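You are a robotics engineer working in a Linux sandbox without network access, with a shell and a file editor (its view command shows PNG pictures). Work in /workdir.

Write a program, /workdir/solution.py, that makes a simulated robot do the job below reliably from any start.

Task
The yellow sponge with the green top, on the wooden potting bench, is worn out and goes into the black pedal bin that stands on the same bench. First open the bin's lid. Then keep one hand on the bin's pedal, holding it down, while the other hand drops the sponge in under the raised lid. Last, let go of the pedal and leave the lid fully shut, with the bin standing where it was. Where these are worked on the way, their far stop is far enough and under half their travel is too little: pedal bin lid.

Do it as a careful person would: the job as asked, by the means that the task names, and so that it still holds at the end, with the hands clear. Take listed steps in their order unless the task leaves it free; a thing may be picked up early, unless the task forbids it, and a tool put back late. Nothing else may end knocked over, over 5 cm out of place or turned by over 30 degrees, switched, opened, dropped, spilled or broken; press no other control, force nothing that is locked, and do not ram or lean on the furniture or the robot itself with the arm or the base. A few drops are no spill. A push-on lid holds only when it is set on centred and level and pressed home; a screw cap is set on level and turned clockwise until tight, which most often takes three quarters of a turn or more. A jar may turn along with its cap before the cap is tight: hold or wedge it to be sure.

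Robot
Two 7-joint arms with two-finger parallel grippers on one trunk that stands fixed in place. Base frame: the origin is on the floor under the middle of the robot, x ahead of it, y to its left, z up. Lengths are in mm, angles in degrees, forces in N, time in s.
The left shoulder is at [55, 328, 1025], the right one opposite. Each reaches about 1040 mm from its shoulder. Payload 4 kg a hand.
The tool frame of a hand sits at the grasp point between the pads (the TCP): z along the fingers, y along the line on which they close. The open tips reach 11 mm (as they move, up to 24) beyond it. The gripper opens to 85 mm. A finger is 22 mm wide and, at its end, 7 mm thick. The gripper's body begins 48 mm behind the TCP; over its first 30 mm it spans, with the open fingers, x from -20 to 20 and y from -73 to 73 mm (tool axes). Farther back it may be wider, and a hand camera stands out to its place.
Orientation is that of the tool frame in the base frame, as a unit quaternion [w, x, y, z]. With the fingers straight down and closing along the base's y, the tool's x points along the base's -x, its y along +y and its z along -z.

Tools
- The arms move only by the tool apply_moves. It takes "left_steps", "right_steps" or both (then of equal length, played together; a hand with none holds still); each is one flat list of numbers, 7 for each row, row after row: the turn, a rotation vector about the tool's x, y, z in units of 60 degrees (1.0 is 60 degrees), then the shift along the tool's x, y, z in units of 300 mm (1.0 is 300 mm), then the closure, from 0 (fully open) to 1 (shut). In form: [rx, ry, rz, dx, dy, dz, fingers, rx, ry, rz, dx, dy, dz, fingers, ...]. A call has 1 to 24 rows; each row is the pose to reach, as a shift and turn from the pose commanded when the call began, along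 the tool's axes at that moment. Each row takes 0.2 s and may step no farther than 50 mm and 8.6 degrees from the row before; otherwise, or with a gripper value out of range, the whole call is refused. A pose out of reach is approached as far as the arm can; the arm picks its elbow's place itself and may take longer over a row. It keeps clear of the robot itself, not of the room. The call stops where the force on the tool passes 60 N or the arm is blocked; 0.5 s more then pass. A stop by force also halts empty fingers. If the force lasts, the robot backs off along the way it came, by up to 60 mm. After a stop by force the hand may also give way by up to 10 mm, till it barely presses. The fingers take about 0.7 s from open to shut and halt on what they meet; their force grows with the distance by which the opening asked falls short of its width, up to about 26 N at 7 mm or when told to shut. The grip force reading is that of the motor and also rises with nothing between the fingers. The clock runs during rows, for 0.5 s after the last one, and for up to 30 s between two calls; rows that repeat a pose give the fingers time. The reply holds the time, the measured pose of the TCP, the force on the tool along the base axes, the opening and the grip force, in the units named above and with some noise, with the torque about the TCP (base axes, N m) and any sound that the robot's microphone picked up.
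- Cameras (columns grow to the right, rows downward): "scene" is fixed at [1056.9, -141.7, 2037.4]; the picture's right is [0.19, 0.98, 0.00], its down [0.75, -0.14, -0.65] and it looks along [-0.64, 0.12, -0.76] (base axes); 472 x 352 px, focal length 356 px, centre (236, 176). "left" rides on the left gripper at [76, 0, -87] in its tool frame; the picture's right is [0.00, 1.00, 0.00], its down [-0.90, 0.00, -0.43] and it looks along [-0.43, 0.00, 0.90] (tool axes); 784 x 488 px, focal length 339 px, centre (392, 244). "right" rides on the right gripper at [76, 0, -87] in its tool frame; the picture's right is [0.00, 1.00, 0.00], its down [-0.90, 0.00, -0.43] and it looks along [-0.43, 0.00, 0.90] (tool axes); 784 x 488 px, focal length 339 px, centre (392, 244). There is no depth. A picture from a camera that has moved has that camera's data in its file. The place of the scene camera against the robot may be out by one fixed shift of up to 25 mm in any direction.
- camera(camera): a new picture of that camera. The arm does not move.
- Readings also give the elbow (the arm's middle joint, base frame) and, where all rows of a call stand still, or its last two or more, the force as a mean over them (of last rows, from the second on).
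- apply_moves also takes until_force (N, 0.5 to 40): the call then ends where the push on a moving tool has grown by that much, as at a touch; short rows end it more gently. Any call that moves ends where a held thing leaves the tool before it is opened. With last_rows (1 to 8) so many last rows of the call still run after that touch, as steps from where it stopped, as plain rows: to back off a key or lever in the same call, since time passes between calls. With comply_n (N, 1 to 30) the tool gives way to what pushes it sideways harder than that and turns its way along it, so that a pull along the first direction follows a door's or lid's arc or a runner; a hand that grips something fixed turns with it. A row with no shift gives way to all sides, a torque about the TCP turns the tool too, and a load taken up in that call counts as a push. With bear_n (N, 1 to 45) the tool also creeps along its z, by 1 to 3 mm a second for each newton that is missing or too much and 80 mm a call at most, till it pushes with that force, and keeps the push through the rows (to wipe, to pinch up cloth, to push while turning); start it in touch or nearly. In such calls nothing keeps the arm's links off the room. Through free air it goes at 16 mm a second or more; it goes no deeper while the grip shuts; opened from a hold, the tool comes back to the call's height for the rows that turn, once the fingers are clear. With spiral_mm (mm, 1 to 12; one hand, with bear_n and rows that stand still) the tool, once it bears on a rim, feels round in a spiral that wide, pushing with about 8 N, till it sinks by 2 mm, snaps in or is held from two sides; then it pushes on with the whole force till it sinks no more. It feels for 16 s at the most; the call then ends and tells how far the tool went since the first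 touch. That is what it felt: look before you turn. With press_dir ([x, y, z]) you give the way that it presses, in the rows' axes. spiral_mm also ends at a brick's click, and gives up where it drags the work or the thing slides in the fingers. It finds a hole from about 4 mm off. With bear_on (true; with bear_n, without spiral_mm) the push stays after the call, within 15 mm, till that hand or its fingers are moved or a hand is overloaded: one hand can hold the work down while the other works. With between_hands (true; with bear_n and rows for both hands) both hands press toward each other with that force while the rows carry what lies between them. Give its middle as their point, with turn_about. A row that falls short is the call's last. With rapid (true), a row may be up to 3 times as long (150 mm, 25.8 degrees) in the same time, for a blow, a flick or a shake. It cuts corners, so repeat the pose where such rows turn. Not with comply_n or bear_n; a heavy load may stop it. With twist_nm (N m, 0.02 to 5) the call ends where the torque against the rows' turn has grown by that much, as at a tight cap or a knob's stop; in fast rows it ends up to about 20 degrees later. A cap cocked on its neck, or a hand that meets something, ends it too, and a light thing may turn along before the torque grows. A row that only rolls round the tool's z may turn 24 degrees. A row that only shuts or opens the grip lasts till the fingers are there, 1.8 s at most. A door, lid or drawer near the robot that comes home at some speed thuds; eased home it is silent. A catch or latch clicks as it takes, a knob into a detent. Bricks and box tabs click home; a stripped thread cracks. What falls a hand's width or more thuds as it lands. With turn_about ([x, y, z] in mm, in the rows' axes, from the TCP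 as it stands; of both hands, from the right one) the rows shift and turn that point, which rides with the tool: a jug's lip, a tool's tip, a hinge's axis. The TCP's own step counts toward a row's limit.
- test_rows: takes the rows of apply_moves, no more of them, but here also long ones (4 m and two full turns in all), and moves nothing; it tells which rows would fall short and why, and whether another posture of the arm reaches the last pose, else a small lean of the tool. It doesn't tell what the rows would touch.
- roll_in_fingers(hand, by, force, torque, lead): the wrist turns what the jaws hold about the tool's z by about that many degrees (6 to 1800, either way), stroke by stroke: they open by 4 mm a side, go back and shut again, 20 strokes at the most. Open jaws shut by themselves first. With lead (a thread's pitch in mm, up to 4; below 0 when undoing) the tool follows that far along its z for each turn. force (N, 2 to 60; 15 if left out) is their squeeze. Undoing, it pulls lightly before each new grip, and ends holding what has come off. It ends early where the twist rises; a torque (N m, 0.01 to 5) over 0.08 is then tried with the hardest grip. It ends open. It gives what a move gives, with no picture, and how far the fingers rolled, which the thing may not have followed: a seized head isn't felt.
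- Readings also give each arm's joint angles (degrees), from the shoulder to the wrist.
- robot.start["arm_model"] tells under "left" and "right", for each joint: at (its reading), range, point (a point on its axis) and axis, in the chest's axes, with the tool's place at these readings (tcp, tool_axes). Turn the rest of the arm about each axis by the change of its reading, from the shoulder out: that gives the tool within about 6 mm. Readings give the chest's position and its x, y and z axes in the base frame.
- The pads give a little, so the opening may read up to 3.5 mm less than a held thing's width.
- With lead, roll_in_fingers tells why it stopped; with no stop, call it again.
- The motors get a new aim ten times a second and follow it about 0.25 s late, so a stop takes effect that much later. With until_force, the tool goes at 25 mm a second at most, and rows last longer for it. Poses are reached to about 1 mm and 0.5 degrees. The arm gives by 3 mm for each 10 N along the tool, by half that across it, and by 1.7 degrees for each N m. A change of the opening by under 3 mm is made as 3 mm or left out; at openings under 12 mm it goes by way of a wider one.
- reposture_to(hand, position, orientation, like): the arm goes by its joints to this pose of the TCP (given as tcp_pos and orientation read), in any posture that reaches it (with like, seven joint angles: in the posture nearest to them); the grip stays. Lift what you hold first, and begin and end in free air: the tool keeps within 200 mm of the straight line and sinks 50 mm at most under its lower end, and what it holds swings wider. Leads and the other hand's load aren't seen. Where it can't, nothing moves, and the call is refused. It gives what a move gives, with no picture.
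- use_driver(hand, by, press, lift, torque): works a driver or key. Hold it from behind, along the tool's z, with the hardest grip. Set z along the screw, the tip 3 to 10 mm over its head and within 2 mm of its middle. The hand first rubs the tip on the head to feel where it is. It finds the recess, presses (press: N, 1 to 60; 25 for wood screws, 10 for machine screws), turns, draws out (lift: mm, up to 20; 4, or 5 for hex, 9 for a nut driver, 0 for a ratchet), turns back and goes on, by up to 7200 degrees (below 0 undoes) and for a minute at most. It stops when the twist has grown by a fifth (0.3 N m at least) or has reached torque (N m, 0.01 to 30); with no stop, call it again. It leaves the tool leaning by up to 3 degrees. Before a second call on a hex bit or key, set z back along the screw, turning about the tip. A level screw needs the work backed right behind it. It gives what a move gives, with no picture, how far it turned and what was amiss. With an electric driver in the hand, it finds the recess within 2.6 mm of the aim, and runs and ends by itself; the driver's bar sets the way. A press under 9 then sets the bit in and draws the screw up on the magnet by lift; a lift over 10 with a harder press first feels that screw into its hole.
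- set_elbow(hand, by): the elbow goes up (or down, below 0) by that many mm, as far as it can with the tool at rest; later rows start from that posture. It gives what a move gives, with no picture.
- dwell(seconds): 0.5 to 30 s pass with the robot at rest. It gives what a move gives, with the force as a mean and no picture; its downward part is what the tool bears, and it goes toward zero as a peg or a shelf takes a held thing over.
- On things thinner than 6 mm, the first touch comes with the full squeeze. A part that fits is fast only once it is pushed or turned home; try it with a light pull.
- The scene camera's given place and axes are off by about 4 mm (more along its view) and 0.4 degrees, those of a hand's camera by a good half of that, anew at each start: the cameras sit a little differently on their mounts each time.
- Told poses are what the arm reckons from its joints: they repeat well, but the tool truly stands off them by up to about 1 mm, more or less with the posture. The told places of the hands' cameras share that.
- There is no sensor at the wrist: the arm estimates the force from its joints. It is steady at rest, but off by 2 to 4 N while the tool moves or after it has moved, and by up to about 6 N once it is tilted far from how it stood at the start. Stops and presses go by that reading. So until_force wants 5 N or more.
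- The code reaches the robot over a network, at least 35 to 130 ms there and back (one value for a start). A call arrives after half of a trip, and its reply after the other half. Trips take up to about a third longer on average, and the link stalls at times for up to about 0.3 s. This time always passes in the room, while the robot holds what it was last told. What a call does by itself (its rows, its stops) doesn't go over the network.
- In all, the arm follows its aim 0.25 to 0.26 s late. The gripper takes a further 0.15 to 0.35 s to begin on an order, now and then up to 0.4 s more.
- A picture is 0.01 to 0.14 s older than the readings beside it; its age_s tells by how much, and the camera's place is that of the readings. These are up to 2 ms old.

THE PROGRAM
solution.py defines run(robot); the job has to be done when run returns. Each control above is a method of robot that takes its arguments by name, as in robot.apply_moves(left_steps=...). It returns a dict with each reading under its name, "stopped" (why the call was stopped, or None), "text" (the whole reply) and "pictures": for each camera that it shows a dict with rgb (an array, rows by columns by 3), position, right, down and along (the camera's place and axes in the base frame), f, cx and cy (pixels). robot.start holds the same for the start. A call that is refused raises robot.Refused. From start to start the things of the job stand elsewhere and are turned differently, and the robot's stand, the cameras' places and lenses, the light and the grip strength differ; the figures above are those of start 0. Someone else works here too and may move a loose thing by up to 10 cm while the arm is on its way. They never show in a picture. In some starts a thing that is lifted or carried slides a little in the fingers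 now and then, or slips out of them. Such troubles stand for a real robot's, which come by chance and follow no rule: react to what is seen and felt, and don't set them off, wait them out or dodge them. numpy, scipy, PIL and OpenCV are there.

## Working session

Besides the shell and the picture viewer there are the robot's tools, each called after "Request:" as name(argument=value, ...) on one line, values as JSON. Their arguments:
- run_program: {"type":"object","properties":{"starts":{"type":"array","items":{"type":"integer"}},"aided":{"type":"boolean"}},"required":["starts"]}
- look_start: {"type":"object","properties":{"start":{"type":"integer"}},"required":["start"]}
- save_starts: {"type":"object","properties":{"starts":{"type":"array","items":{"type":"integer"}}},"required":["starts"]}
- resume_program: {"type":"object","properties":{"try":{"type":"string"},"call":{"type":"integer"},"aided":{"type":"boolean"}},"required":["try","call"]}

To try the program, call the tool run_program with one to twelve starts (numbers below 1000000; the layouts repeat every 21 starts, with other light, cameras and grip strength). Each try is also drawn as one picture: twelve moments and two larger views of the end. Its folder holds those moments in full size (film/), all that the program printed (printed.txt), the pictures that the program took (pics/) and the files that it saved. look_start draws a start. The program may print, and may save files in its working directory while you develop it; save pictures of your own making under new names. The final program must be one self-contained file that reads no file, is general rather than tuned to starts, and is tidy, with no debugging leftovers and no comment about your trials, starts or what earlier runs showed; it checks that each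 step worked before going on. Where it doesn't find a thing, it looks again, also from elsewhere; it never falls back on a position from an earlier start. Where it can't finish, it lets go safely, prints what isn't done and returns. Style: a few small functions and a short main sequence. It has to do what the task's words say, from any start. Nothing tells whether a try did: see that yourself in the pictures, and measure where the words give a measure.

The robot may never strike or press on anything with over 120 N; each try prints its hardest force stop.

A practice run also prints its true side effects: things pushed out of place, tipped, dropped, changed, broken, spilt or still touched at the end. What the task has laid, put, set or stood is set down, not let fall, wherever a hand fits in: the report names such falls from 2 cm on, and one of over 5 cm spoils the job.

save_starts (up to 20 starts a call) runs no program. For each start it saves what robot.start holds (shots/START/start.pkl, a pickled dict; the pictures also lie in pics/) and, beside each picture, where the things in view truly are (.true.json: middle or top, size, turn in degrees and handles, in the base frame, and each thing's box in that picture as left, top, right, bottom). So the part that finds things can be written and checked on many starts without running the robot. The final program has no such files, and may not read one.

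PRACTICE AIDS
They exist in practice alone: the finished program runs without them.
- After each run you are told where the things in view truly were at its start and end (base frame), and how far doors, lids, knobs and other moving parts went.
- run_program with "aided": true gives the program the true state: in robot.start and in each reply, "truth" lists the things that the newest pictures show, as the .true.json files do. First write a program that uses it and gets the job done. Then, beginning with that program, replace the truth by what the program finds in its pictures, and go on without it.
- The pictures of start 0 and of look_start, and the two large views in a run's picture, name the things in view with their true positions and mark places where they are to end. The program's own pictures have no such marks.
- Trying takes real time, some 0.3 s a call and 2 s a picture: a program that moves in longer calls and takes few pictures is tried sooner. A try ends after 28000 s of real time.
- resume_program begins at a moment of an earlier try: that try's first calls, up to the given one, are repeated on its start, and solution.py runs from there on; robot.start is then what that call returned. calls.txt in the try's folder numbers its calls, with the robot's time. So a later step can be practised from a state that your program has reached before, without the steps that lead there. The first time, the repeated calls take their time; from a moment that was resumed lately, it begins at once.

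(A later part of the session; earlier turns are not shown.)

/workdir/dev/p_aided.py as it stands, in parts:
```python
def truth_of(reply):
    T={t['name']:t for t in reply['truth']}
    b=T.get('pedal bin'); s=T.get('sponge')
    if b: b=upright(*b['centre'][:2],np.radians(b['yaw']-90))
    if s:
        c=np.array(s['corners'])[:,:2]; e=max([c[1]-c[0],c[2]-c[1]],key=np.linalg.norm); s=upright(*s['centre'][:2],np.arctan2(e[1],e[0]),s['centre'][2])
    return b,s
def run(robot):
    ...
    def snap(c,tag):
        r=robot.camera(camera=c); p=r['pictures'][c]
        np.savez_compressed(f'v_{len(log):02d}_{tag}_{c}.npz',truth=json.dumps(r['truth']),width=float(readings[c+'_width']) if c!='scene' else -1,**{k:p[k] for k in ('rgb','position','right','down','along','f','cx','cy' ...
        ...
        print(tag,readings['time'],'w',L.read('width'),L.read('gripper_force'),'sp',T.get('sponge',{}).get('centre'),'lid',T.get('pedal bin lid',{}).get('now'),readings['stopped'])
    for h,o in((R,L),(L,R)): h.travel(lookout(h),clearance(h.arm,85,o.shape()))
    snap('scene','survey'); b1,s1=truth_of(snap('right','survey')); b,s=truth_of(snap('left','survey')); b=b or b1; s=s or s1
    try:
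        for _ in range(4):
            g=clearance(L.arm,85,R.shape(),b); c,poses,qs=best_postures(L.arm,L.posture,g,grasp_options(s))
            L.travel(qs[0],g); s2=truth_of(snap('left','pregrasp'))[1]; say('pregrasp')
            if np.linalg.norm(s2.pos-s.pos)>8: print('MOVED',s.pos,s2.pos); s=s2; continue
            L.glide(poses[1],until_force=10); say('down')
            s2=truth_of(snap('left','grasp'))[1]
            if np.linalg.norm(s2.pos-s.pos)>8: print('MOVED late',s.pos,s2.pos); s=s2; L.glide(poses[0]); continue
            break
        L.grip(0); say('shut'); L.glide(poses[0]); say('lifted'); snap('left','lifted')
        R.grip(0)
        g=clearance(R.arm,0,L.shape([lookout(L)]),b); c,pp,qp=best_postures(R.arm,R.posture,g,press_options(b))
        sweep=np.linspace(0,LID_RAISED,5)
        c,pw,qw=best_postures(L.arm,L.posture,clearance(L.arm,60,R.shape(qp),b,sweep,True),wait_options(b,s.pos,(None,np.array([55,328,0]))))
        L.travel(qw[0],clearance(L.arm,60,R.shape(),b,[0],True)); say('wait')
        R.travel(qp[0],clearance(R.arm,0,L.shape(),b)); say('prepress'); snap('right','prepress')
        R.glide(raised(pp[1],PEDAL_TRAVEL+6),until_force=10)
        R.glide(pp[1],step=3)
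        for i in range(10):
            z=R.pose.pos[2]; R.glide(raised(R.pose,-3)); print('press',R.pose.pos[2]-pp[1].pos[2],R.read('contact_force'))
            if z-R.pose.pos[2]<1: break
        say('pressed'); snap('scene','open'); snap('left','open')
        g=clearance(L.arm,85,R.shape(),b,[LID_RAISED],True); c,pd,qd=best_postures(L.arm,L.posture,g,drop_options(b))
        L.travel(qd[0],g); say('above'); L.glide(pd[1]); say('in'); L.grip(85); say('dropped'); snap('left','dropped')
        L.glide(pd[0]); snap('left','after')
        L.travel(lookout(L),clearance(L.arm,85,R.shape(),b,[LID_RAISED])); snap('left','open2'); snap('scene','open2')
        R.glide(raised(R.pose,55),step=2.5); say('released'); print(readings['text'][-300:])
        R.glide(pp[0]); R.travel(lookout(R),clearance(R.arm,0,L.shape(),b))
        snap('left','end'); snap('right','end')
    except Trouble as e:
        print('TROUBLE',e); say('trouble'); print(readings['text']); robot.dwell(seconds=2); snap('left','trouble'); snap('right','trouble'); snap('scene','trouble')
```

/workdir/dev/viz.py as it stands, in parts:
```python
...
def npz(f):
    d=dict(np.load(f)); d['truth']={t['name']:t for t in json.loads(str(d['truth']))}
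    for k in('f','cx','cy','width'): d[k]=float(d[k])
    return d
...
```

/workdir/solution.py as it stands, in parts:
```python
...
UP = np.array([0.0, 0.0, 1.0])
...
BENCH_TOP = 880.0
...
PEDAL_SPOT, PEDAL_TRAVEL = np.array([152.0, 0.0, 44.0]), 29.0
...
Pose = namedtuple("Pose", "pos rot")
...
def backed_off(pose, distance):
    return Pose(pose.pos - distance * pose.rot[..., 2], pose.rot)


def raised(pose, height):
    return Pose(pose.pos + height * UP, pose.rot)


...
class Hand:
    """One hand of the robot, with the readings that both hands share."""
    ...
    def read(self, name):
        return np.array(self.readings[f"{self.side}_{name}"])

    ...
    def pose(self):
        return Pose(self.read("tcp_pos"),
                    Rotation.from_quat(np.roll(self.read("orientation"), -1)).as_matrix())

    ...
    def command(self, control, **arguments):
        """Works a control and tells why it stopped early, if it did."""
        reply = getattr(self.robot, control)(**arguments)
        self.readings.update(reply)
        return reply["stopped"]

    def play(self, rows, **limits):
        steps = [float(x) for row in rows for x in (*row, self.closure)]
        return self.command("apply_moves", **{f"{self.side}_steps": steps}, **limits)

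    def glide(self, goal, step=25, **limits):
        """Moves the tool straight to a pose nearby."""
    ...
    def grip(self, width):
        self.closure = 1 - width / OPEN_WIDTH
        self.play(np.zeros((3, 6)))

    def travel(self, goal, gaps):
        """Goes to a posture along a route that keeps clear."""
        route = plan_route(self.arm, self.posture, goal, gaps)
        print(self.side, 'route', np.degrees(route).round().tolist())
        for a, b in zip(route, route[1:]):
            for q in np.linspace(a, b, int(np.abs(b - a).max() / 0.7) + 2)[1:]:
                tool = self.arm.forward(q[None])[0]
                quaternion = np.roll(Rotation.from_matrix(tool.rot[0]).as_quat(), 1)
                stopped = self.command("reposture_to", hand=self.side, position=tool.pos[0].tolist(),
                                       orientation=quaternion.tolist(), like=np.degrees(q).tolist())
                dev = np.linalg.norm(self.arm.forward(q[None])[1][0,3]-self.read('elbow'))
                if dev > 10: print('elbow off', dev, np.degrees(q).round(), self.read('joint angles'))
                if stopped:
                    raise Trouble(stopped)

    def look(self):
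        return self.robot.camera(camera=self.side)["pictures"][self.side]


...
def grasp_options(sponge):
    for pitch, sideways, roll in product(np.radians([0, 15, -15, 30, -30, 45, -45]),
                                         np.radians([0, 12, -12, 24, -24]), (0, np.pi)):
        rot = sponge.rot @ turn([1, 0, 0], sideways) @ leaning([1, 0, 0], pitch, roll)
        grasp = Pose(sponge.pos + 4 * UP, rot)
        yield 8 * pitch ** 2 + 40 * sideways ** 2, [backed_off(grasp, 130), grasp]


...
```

View /workdir/pics/o.png

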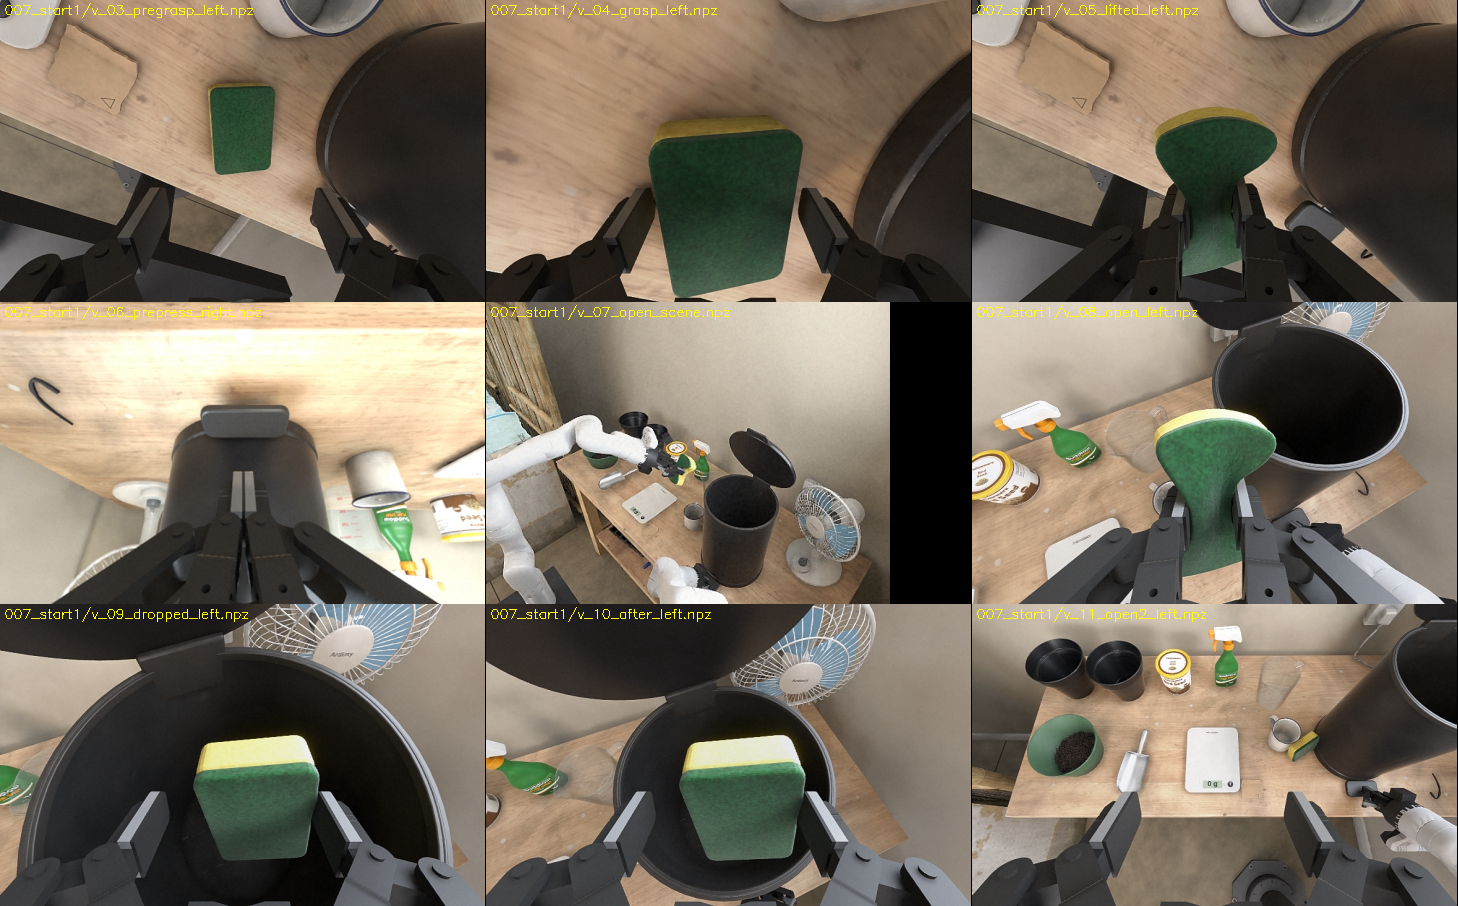

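```bash
cd /workdir; cat runs/007_start1/calls.txt | sed -n 14,42p | tr '\n' ';'
cat dev/p_0.py dev/p_1.py dev/p_2.py dev/p_4.py > solution.py; sed -n 1,9p dev/p_aided.py | head -8 >> solution.py; cat >> solution.py <<'E'
def run(robot):
    readings=dict(robot.start); robot_side='left'
    readings.update(robot.dwell(seconds=.5)); readings.update(robot.camera(camera='left'))
    class S: start=None
    import pickle
    L=Hand(robot,readings,'left')
    def say(tag):
        T={t['name']:t for t in readings.get('truth',[])}
        print(tag,readings['time'],'w',L.read('width'),L.read('gripper_force'),'sp',T.get('sponge',{}).get('centre'),'tcp',L.pose.pos,readings['stopped'])
    g=L.pose
    for w in (50,44,38,32,0):
        L.grip(w); say(f'shut{w}'); L.glide(raised(g,25)); say('up'); L.command('dwell',seconds=1); say('held'); L.look()
        L.grip(85); say('open'); L.command('dwell',seconds=1); say('open+1')
        s=truth_of(readings)[1]
        if s.pos[2]>902: break
        g=Pose(s.pos+4*UP,g.rot); L.glide(g)
    for i in range(4): L.command('dwell',seconds=1); say('wait')
E
```

```text
14 27.9 s reposture_to;15 28.0 s camera;16 33.8 s apply_moves;17 34.0 s camera;18 36.9 s apply_moves;19 38.5 s apply_moves;20 38.6 s camera;21 40.9 s apply_moves;22 43.8 s reposture_to;23 46.0 s reposture_to;24 49.3 s reposture_to;25 51.5 s reposture_to;26 53.5 s reposture_to;27 55.5 s reposture_to;28 55.6 s camera;29 60.5 s apply_moves;30 63.7 s apply_moves;31 64.5 s apply_moves;32 65.4 s apply_moves;33 65.5 s camera;34 65.7 s camera;35 68.7 s reposture_to;36 70.4 s apply_moves;37 72.4 s apply_moves;38 72.5 s camera;39 74.4 s apply_moves;40 74.5 s camera;41 77.0 s reposture_to;42 78.8 s reposture_to;
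```

Request:
resume_program(try="007_start1", call=17, aided=true)

```text
start 1: the program ran to its end; ended at 89 s after 41 calls; force stops 0; side effects: none; picture: runs/008_start1/film.png
truly, at the start (base frame, mm): pedal bin lid middle [679.0, -120.0, 1243.0], turned to -0.0 degrees (shut 0.0, open 94.0); pedal middle [530.0, -120.0, 919.0], turned to -0.0 degrees (shut 0.0, open 6.0); sponge middle [561.0, 76.0, 896.0]; pedal bin middle [680.0, -120.0, 1052.0], turned -90.0 degrees; kitchen scale tare button middle [544.0, 285.0, 899.0], slid to -0.0 (shut 0.0, open 2.0); curved rim offcut middle [541.0, -356.0, 882.0], turned 0.0 degrees; torn cardboard piece middle [532.0, 219.0, 886.0], turned 0.0 degrees; kitchen scale middle [630.0, 340.0, 889.0], turned -90.0 degrees; soil scoop middle [620.0, 580.0, 901.0], turned -10.0 degrees; enamel mug middle [710.0, 120.0, 920.0], turned 30.0 degrees
truly, at the end (base frame, mm): pedal bin lid middle [679.0, -120.0, 1243.0], turned to -0.0 degrees (shut 0.0, open 94.0); pedal middle [530.0, -120.0, 919.0], turned to -0.0 degrees (shut 0.0, open 6.0); sponge middle [558.0, 66.0, 896.0]; pedal bin middle [680.0, -120.0, 1052.0], turned -90.0 degrees; enamel mug middle [710.0, 120.0, 920.0], turned 30.0 degrees; torn cardboard piece middle [532.0, 219.0, 886.0], turned 0.0 degrees; kitchen scale middle [630.0, 340.0, 889.0], turned -90.0 degrees; measuring jug middle [870.0, 120.0, 952.0], turned -60.0 degrees; curved rim offcut middle [541.0, -356.0, 882.0], turned 0.0 degrees
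truly, parts that move: pedal bin lid turns from 0 (shut) to 94 (open) degrees: -0 at the start, -0 to -0 on the way, -0 at the end; pedal turns from 0 (shut) to 6 (open) degrees: -0 at the start, -0 to -0 on the way, -0 at the end; kitchen scale tare button slides from 0 (shut) to 2 (open) mm: -0 at the start, -0 to -0 on the way, -0 at the end; right potting bench drawer slides from 0 (shut) to 385 (open) mm: -0 at the start, -0 to -0 on the way, -0 at the end
shut50 37.6 w 52.5 8.5 sp [562.0, 75.0, 896.0] tcp [561.7  77.3 906.3] None
up 39.0 w 52.1 4.9 sp [562.0, 73.0, 908.0] tcp [561.2  75.2 919.9] None
held 40.6 w 52.1 4.8 sp [562.0, 73.0, 908.0] tcp [561.2  75.2 919.8] None
open 42.6 w 85.0 0.0 sp [563.0, 73.0, 896.0] tcp [561.2  75.2 919.9] None
open+1 44.2 w 85.0 0.1 sp [563.0, 73.0, 896.0] tcp [561.2  75.2 919.8] None
shut44 47.1 w 46.9 10.5 sp [564.0, 73.0, 896.0] tcp [562.5  75.1 906.7] None
up 48.5 w 46.5 6.4 sp [565.0, 69.0, 905.0] tcp [563.1  71.2 918.2] None
held 50.1 w 46.5 6.2 sp [565.0, 69.0, 905.0] tcp [563.1  71.2 918.2] None
open 52.1 w 85.0 0.0 sp [563.0, 69.0, 896.0] tcp [563.2  71.2 918.3] None
open+1 53.7 w 85.0 0.0 sp [563.0, 69.0, 896.0] tcp [563.1  71.2 918.3] None
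shut38 56.9 w 41.6 10.9 sp [565.0, 68.0, 896.0] tcp [563.3  70.4 907.1] None
up 57.9 w 39.9 8.1 sp [564.0, 65.0, 903.0] tcp [562.3  67.6 917.3] None
held 59.5 w 39.9 8.6 sp [564.0, 65.0, 903.0] tcp [562.2  67.3 917.8] None
open 61.5 w 85.0 0.1 sp [562.0, 67.0, 896.0] tcp [562.2  67.3 917.8] None
open+1 63.1 w 85.0 0.0 sp [562.0, 67.0, 896.0] tcp [562.2  67.3 917.8] None
shut32 65.8 w 35.3 13.6 sp [563.0, 65.0, 896.0] tcp [562.8  68.4 907.2] None
up 66.7 w 34.3 10.5 sp [563.0, 62.0, 903.0] tcp [561.8  65.9 917.4] None
held 68.3 w 34.3 10.1 sp [563.0, 62.0, 902.0] tcp [561.9  66.  917.8] None
open 70.5 w 85.0 0.1 sp [562.0, 64.0, 896.0] tcp [561.9  66.  917.7] None
open+1 72.2 w 85.0 0.1 sp [562.0, 64.0, 896.0] tcp [561.9  66.  917.7] None
shut0 75.6 w 24.5 22.2 sp [565.0, 59.0, 896.0] tcp [563.8  62.2 907. ] None
up 76.4 w 23.4 20.2 sp [562.0, 63.0, 904.0] tcp [560.   66.  918.2] None
held 78.1 w 23.4 20.3 sp [562.0, 62.0, 900.0] tcp [560.1  66.1 917.8] None
open 80.4 w 85.0 0.1 sp [558.0, 66.0, 896.0] tcp [560.1  66.  917.8] None
open+1 82.1 w 85.0 0.0 sp [558.0, 66.0, 896.0] tcp [560.1  66.  917.8] None
wait 84.5 w 85.0 0.0 sp [558.0, 66.0, 896.0] tcp [557.5  65.7 900.3] None
wait 86.1 w 85.0 0.0 sp [558.0, 66.0, 896.0] tcp [557.5  65.7 900.3] None
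wait 87.8 w 85.0 0.0 sp [558.0, 66.0, 896.0] tcp [557.5  65.7 900.3] None
wait 89.4 w 85.0 0.1 sp [558.0, 66.0, 896.0] tcp [557.5  65.7 900.3] None
```

```bash
cd /workdir; cat dev/p_0.py dev/p_1.py dev/p_2.py dev/p_4.py > solution.py; cat >> solution.py <<'E'
def run(robot):
    readings=dict(robot.start)
    readings.update(robot.dwell(seconds=.5)); readings.update(robot.camera(camera='left'))
    L=Hand(robot,readings,'left')
    def say(tag):
        T={t['name']:t for t in readings.get('truth',[])}
        print(tag,readings['time'],'w',L.read('width'),L.read('gripper_force'),'sp',T.get('sponge',{}).get('centre'),'tcp',L.pose.pos,readings['stopped'],[l for l in readings['text'].split('\n') if 'heard' in l])
    say('start')
    L.command('dwell',seconds=3); say('wait')
    up=L.pose.rot.T@UP
    for amp,rapid in((10,False),(25,False),(25,True)):
        a=np.r_[0,0,0,up*amp/300]; z=np.zeros(6)
        L.play([a,z,a,z,a,z],rapid=rapid); say(f'shake z {amp}')
    a=np.r_[0,0,0,0,15/300,0]
    L.play([a,-a,a,-a,z]); say('shake y'); L.look()
    L.grip(50); say('shut'); L.grip(85); say('open'); L.command('dwell',seconds=1); say('wait'); L.look()
E
```

```text
(no output)
```

Request:
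resume_program(try="007_start1", call=38, aided=true)

```text
start 1: the program ran to its end; ended at 90 s after 12 calls; force stops 0; side effects: bin pedal is still touched; sponge is still touched; picture: runs/009_start1/film.png
truly, at the start (base frame, mm): pedal bin lid middle [679.0, -120.0, 1243.0], turned to -0.0 degrees (shut 0.0, open 94.0); pedal middle [530.0, -120.0, 919.0], turned to -0.0 degrees (shut 0.0, open 6.0); sponge middle [561.0, 76.0, 896.0]; pedal bin middle [680.0, -120.0, 1052.0], turned -90.0 degrees; kitchen scale tare button middle [544.0, 285.0, 899.0], slid to -0.0 (shut 0.0, open 2.0); curved rim offcut middle [541.0, -356.0, 882.0], turned 0.0 degrees; torn cardboard piece middle [532.0, 219.0, 886.0], turned 0.0 degrees; kitchen scale middle [630.0, 340.0, 889.0], turned -90.0 degrees; soil scoop middle [620.0, 580.0, 901.0], turned -10.0 degrees; enamel mug middle [710.0, 120.0, 920.0], turned 30.0 degrees
truly, at the end (base frame, mm): pedal bin lid middle [771.0, -120.0, 1351.0], turned to 68.2 degrees (shut 0.0, open 94.0); pedal middle [531.0, -120.0, 891.0], turned to 6.5 degrees (shut 0.0, open 6.0); sponge middle [667.0, -129.0, 1205.0]; pedal bin middle [680.0, -120.0, 1052.0], turned -90.0 degrees; enamel mug middle [710.0, 120.0, 920.0], turned 30.0 degrees; desk fan vanes middle [865.0, -347.0, 1145.0], turned to 0.0 degrees (shut 0.0, open 180.0); torn cardboard piece middle [532.0, 219.0, 886.0], turned 0.0 degrees; desk fan speed dial middle [839.0, -338.0, 927.0], turned to 0.0 degrees (shut 0.0, open 120.0); desk fan middle [905.0, -362.0, 1079.0], turned -110.0 degrees; measuring jug middle [870.0, 120.0, 952.0], turned -60.0 degrees
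truly, parts that move: pedal bin lid turns from 0 (shut) to 94 (open) degrees: -0 at the start, -0 to 68.2 on the way, 68.2 at the end; pedal turns from 0 (shut) to 6 (open) degrees: -0 at the start, -0 to 6.5 on the way, 6.5 at the end; kitchen scale tare button slides from 0 (shut) to 2 (open) mm: -0 at the start, -0 to -0 on the way, -0 at the end; small spray bottle trigger turns from 0 (shut) to 20 (open) degrees: -0 at the start, -0 to -0 on the way, -0 at the end; desk fan vanes turns from 0 (shut) to 180 (open) degrees: 0 at the start, 0 to 0 on the way, 0 at the end; desk fan speed dial turns from 0 (shut) to 120 (open) degrees: 0 at the start, 0 to 0 on the way, 0 at the end
start 73.7 w 85.0 0.0 sp [667.0, -130.0, 1205.0] tcp [ 661.5 -114.1 1235.2] None []
wait 77.4 w 85.0 0.0 sp [667.0, -129.0, 1205.0] tcp [ 661.5 -114.1 1235.2] None []
shake z 10 79.2 w 85.0 0.1 sp [667.0, -129.0, 1206.0] tcp [ 662.  -114.2 1236. ] None []
shake z 25 81.1 w 85.0 0.3 sp [665.0, -127.0, 1211.0] tcp [ 660.5 -113.2 1240.2] None []
shake z 25 82.9 w 85.0 0.1 sp [665.0, -127.0, 1211.0] tcp [ 660.7 -113.4 1239.8] None []
shake y 84.7 w 85.0 0.0 sp [666.0, -130.0, 1205.0] tcp [ 661.4 -114.7 1234.6] None []
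shut 86.7 w 50.8 1.7 sp [680.0, -124.0, 1198.0] tcp [ 661.  -114.6 1235.2] None []
open 88.3 w 84.7 0.0 sp [667.0, -129.0, 1205.0] tcp [ 661.5 -113.7 1235.4] None []
wait 89.9 w 84.7 0.1 sp [667.0, -129.0, 1205.0] tcp [ 661.5 -113.7 1235.3] None []
```

```bash
cd /workdir; ls runs/009_start1/pics | tr '\n' ' '; python3 -c "
import sys,glob; sys.path.insert(0,'dev')
from viz import *
np.set_printoptions(precision=2,suppress=True)
for f in ['v_08_open_left','v_09_dropped_left']:
    d=npz('runs/007_start1/'+f+'.npz'); print(d['right'],d['down'],d['along'],d['position'],d['truth']['sponge'])
"; python3 dev/viz.py 2 1 $(ls runs/009_start1/pics/*left.png | tail -1) $(ls runs/009_start1/film/* | tail -1)
```

```text
052_left.json 052_left.png 054_left.json 054_left.png 062_left.json 062_left.png 067_left.json 067_left.png [-0.44 -0.9  -0.  ] [-0.8   0.4  -0.44] [ 0.39 -0.19 -0.9 ] [ 550.    80.5 1429.3] {'name': 'sponge', 'centre': [582.0, 64.0, 1303.0], 'corners': [[555.0, 105.0, 1283.0], [542.0, 49.0, 1275.0], [605.0, 21.0, 1322.0], [624.0, 72.0, 1331.0]], 'top_z': 1352.0}
[-0.38 -0.92  0.  ] [-0.84  0.35 -0.41] [ 0.38 -0.16 -0.91] [ 644.3 -106.4 1349.6] {'name': 'sponge', 'centre': [667.0, -130.0, 1205.0], 'corners': [[650.0, -93.0, 1177.0], [627.0, -151.0, 1173.0], [688.0, -165.0, 1243.0], [707.0, -109.0, 1236.0]], 'top_z': 1255.0}
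```

View /workdir/pics/o.png

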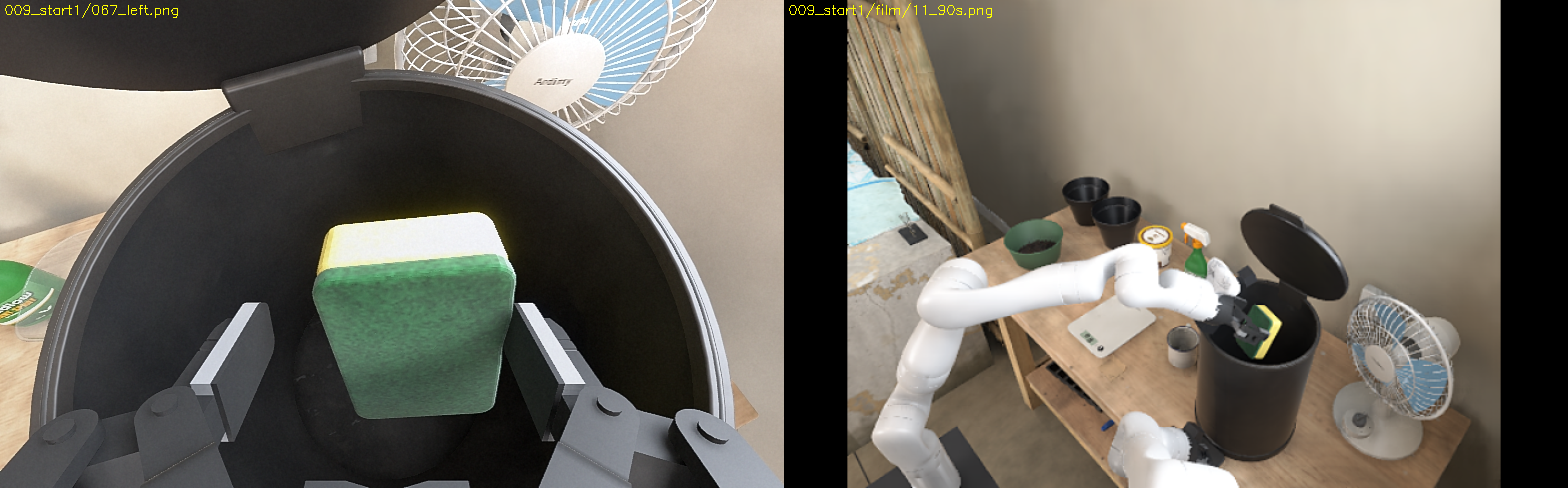

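```bash
cd /workdir; python3 - <<'E'
s=open('solution.py').read()
i=s.index("    L.command('dwell',seconds=3)")
s=s[:i]+'''    z=np.zeros(6)
    def low(): return {t['name']:t for t in readings.get('truth',[])}.get('sponge',{'centre':[0,0,0]})['centre'][2]<1100
    tests=[]
    def up(): return L.pose.rot.T@UP
    for name,f in [('roll20',lambda: L.play([np.r_[0,0,s*12/60,0,0,0] for s in (1,-1,1,-1,1,-1,0,0)],rapid=True)),
              ('z60',lambda: L.play([np.r_[0,0,0,up()*s*60/300] for s in (.5,1,1,0,0,1,1,0,0)],rapid=True)),
              ('y40',lambda: L.play([np.r_[0,0,0,0,s*25/300,0] for s in (1,1,-1,-1,1,1,-1,-1,0,0)],rapid=True)),
              ('regrip30',lambda:(L.grip(25),L.grip(85))),
              ('pitch',lambda: (L.play([np.r_[0,s*6/60,0,0,0,0] for s in (1,2,3,3)]),L.play([np.r_[0,-s*6/60,0,0,0,0] for s in (1,2,3,3)]))),
              ]:
        f(); say(name)
        if low(): break
    L.command('dwell',seconds=1); say('wait'); L.look()
'''
open('solution.py','w').write(s)
E
```

```text
(no output)
```

Request:
resume_program(try="007_start1", call=38, aided=true)

```text
start 1: the program ran to its end; ended at 92 s after 11 calls; force stops 0; side effects: bin pedal is still touched; sponge is still touched; picture: runs/010_start1/film.png
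truly, at the start (base frame, mm): pedal bin lid middle [679.0, -120.0, 1243.0], turned to -0.0 degrees (shut 0.0, open 94.0); pedal middle [530.0, -120.0, 919.0], turned to -0.0 degrees (shut 0.0, open 6.0); sponge middle [561.0, 76.0, 896.0]; pedal bin middle [680.0, -120.0, 1052.0], turned -90.0 degrees; kitchen scale tare button middle [544.0, 285.0, 899.0], slid to -0.0 (shut 0.0, open 2.0); curved rim offcut middle [541.0, -356.0, 882.0], turned 0.0 degrees; torn cardboard piece middle [532.0, 219.0, 886.0], turned 0.0 degrees; kitchen scale middle [630.0, 340.0, 889.0], turned -90.0 degrees; soil scoop middle [620.0, 580.0, 901.0], turned -10.0 degrees; enamel mug middle [710.0, 120.0, 920.0], turned 30.0 degrees
truly, at the end (base frame, mm): pedal bin lid middle [765.0, -120.0, 1350.0], turned to 65.4 degrees (shut 0.0, open 94.0); pedal middle [531.0, -120.0, 892.0], turned to 6.2 degrees (shut 0.0, open 6.0); sponge middle [686.0, -98.0, 1191.0]; pedal bin middle [680.0, -120.0, 1052.0], turned -90.0 degrees; enamel mug middle [710.0, 120.0, 920.0], turned 30.0 degrees; desk fan vanes middle [865.0, -347.0, 1145.0], turned to 0.0 degrees (shut 0.0, open 180.0); torn cardboard piece middle [532.0, 219.0, 886.0], turned 0.0 degrees; desk fan speed dial middle [839.0, -338.0, 927.0], turned to 0.0 degrees (shut 0.0, open 120.0); desk fan middle [905.0, -362.0, 1079.0], turned -110.0 degrees; measuring jug middle [870.0, 120.0, 952.0], turned -60.0 degrees
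truly, parts that move: pedal bin lid turns from 0 (shut) to 94 (open) degrees: -0 at the start, -0 to 68.2 on the way, 65.4 at the end; pedal turns from 0 (shut) to 6 (open) degrees: -0 at the start, -0 to 6.5 on the way, 6.2 at the end; kitchen scale tare button slides from 0 (shut) to 2 (open) mm: -0 at the start, -0 to -0 on the way, -0 at the end; desk fan vanes turns from 0 (shut) to 180 (open) degrees: 0 at the start, 0 to 0 on the way, 0 at the end; desk fan speed dial turns from 0 (shut) to 120 (open) degrees: 0 at the start, 0 to 0 on the way, 0 at the end
start 73.7 w 85.0 0.0 sp [667.0, -130.0, 1205.0] tcp [ 661.5 -114.3 1235.4] None []
roll20 76.6 w 85.0 0.0 sp [666.0, -129.0, 1205.0] tcp [ 661.4 -114.  1235.5] None []
z60 79.4 w 85.0 0.1 sp [667.0, -130.0, 1205.0] tcp [ 661.1 -114.4 1235. ] None []
y40 82.0 w 85.0 0.0 sp [666.0, -129.0, 1206.0] tcp [ 661.7 -114.4 1235.5] None []
regrip30 87.1 w 84.7 0.2 sp [679.0, -101.0, 1193.0] tcp [ 661.2 -114.  1235.7] None []
pitch 90.0 w 84.7 0.0 sp [685.0, -98.0, 1191.0] tcp [ 661.5 -114.  1235.6] None []
wait 91.7 w 84.7 0.1 sp [686.0, -98.0, 1191.0] tcp [ 661.4 -114.2 1235.4] None []
```

```bash
cd /workdir; python3 dev/viz.py 2 1 $(ls runs/010_start1/pics/*left.png | tail -1) $(ls runs/010_start1/film/* | tail -1)
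```

```text
(no output)
```

View /workdir/pics/o.png

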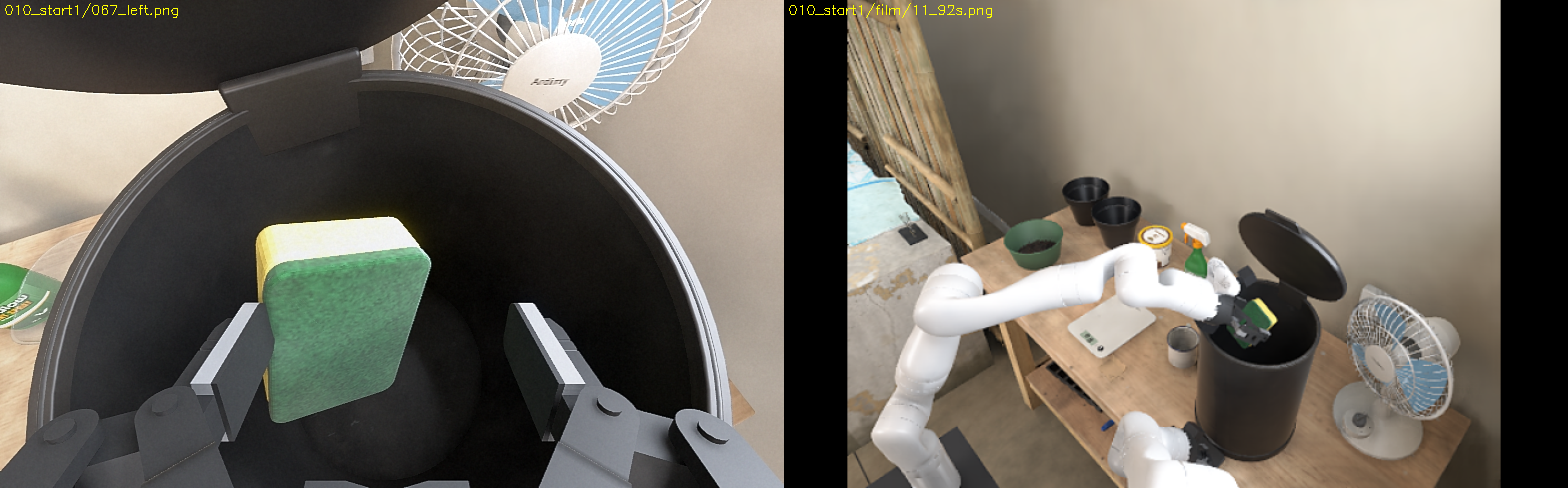

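```bash
cd /workdir
python3 - <<'E'
s=open('dev/p_4.py').read()
s=s.replace("np.radians([0, 12, -12, 24, -24])","np.radians([0, 8, -8, 16, -16])")
s=s.replace("""        grasp = Pose(sponge.pos + 4 * UP, rot)
        yield 8 * pitch ** 2 + 40 * sideways ** 2""","""        tip_drop = np.abs(rot[2]) @ [11, 33, 21]
        grasp = Pose(np.r_[sponge.pos[:2], BENCH_TOP + 3 + tip_drop], rot)
        yield 12 * pitch ** 2 + 150 * sideways ** 2""")
open('dev/p_4.py','w').write(s)
s=open('dev/p_aided.py').read()
s=s.replace("L.grip(0); say('shut')","L.grip(44); say('shut')")
s=s.replace("R.glide(raised(R.pose,55),step=2.5); say('released'); print(readings['text'][-300:])","R.glide(raised(R.pose,24),step=2.5); say('r1'); R.glide(raised(R.pose,20),step=1); say('released')")
s=s.replace("readings['stopped'])\n","readings['stopped'],[l for l in readings['text'].split('\\n') if 'heard' in l],'F',R.read('contact_force')[2])\n",1)
s=s.replace("snap('left','open2'); snap('scene','open2')","say('back')").replace("snap('left','after')","say('after'); snap('left','after')").replace("snap('left','grasp')","snap('left','grasp')")
s=s.replace("L.glide(poses[1],until_force=10)","L.glide(backed_off(poses[1],35)); L.glide(poses[1],until_force=10)").replace("R.glide(raised(pp[1],PEDAL_TRAVEL+6),until_force=10)","R.glide(raised(pp[1],PEDAL_TRAVEL+6))")
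open('dev/p_aided.py','w').write(s)
s=open('dev/p_2.py').read()
s=s.replace("        print(self.side, 'route', np.degrees(route).round().tolist())\n","")
open('dev/p_2.py','w').write(s)
E
cat dev/p_0.py dev/p_1.py dev/p_2.py dev/p_4.py dev/p_aided.py > solution.py
```

```text
(no output)
```

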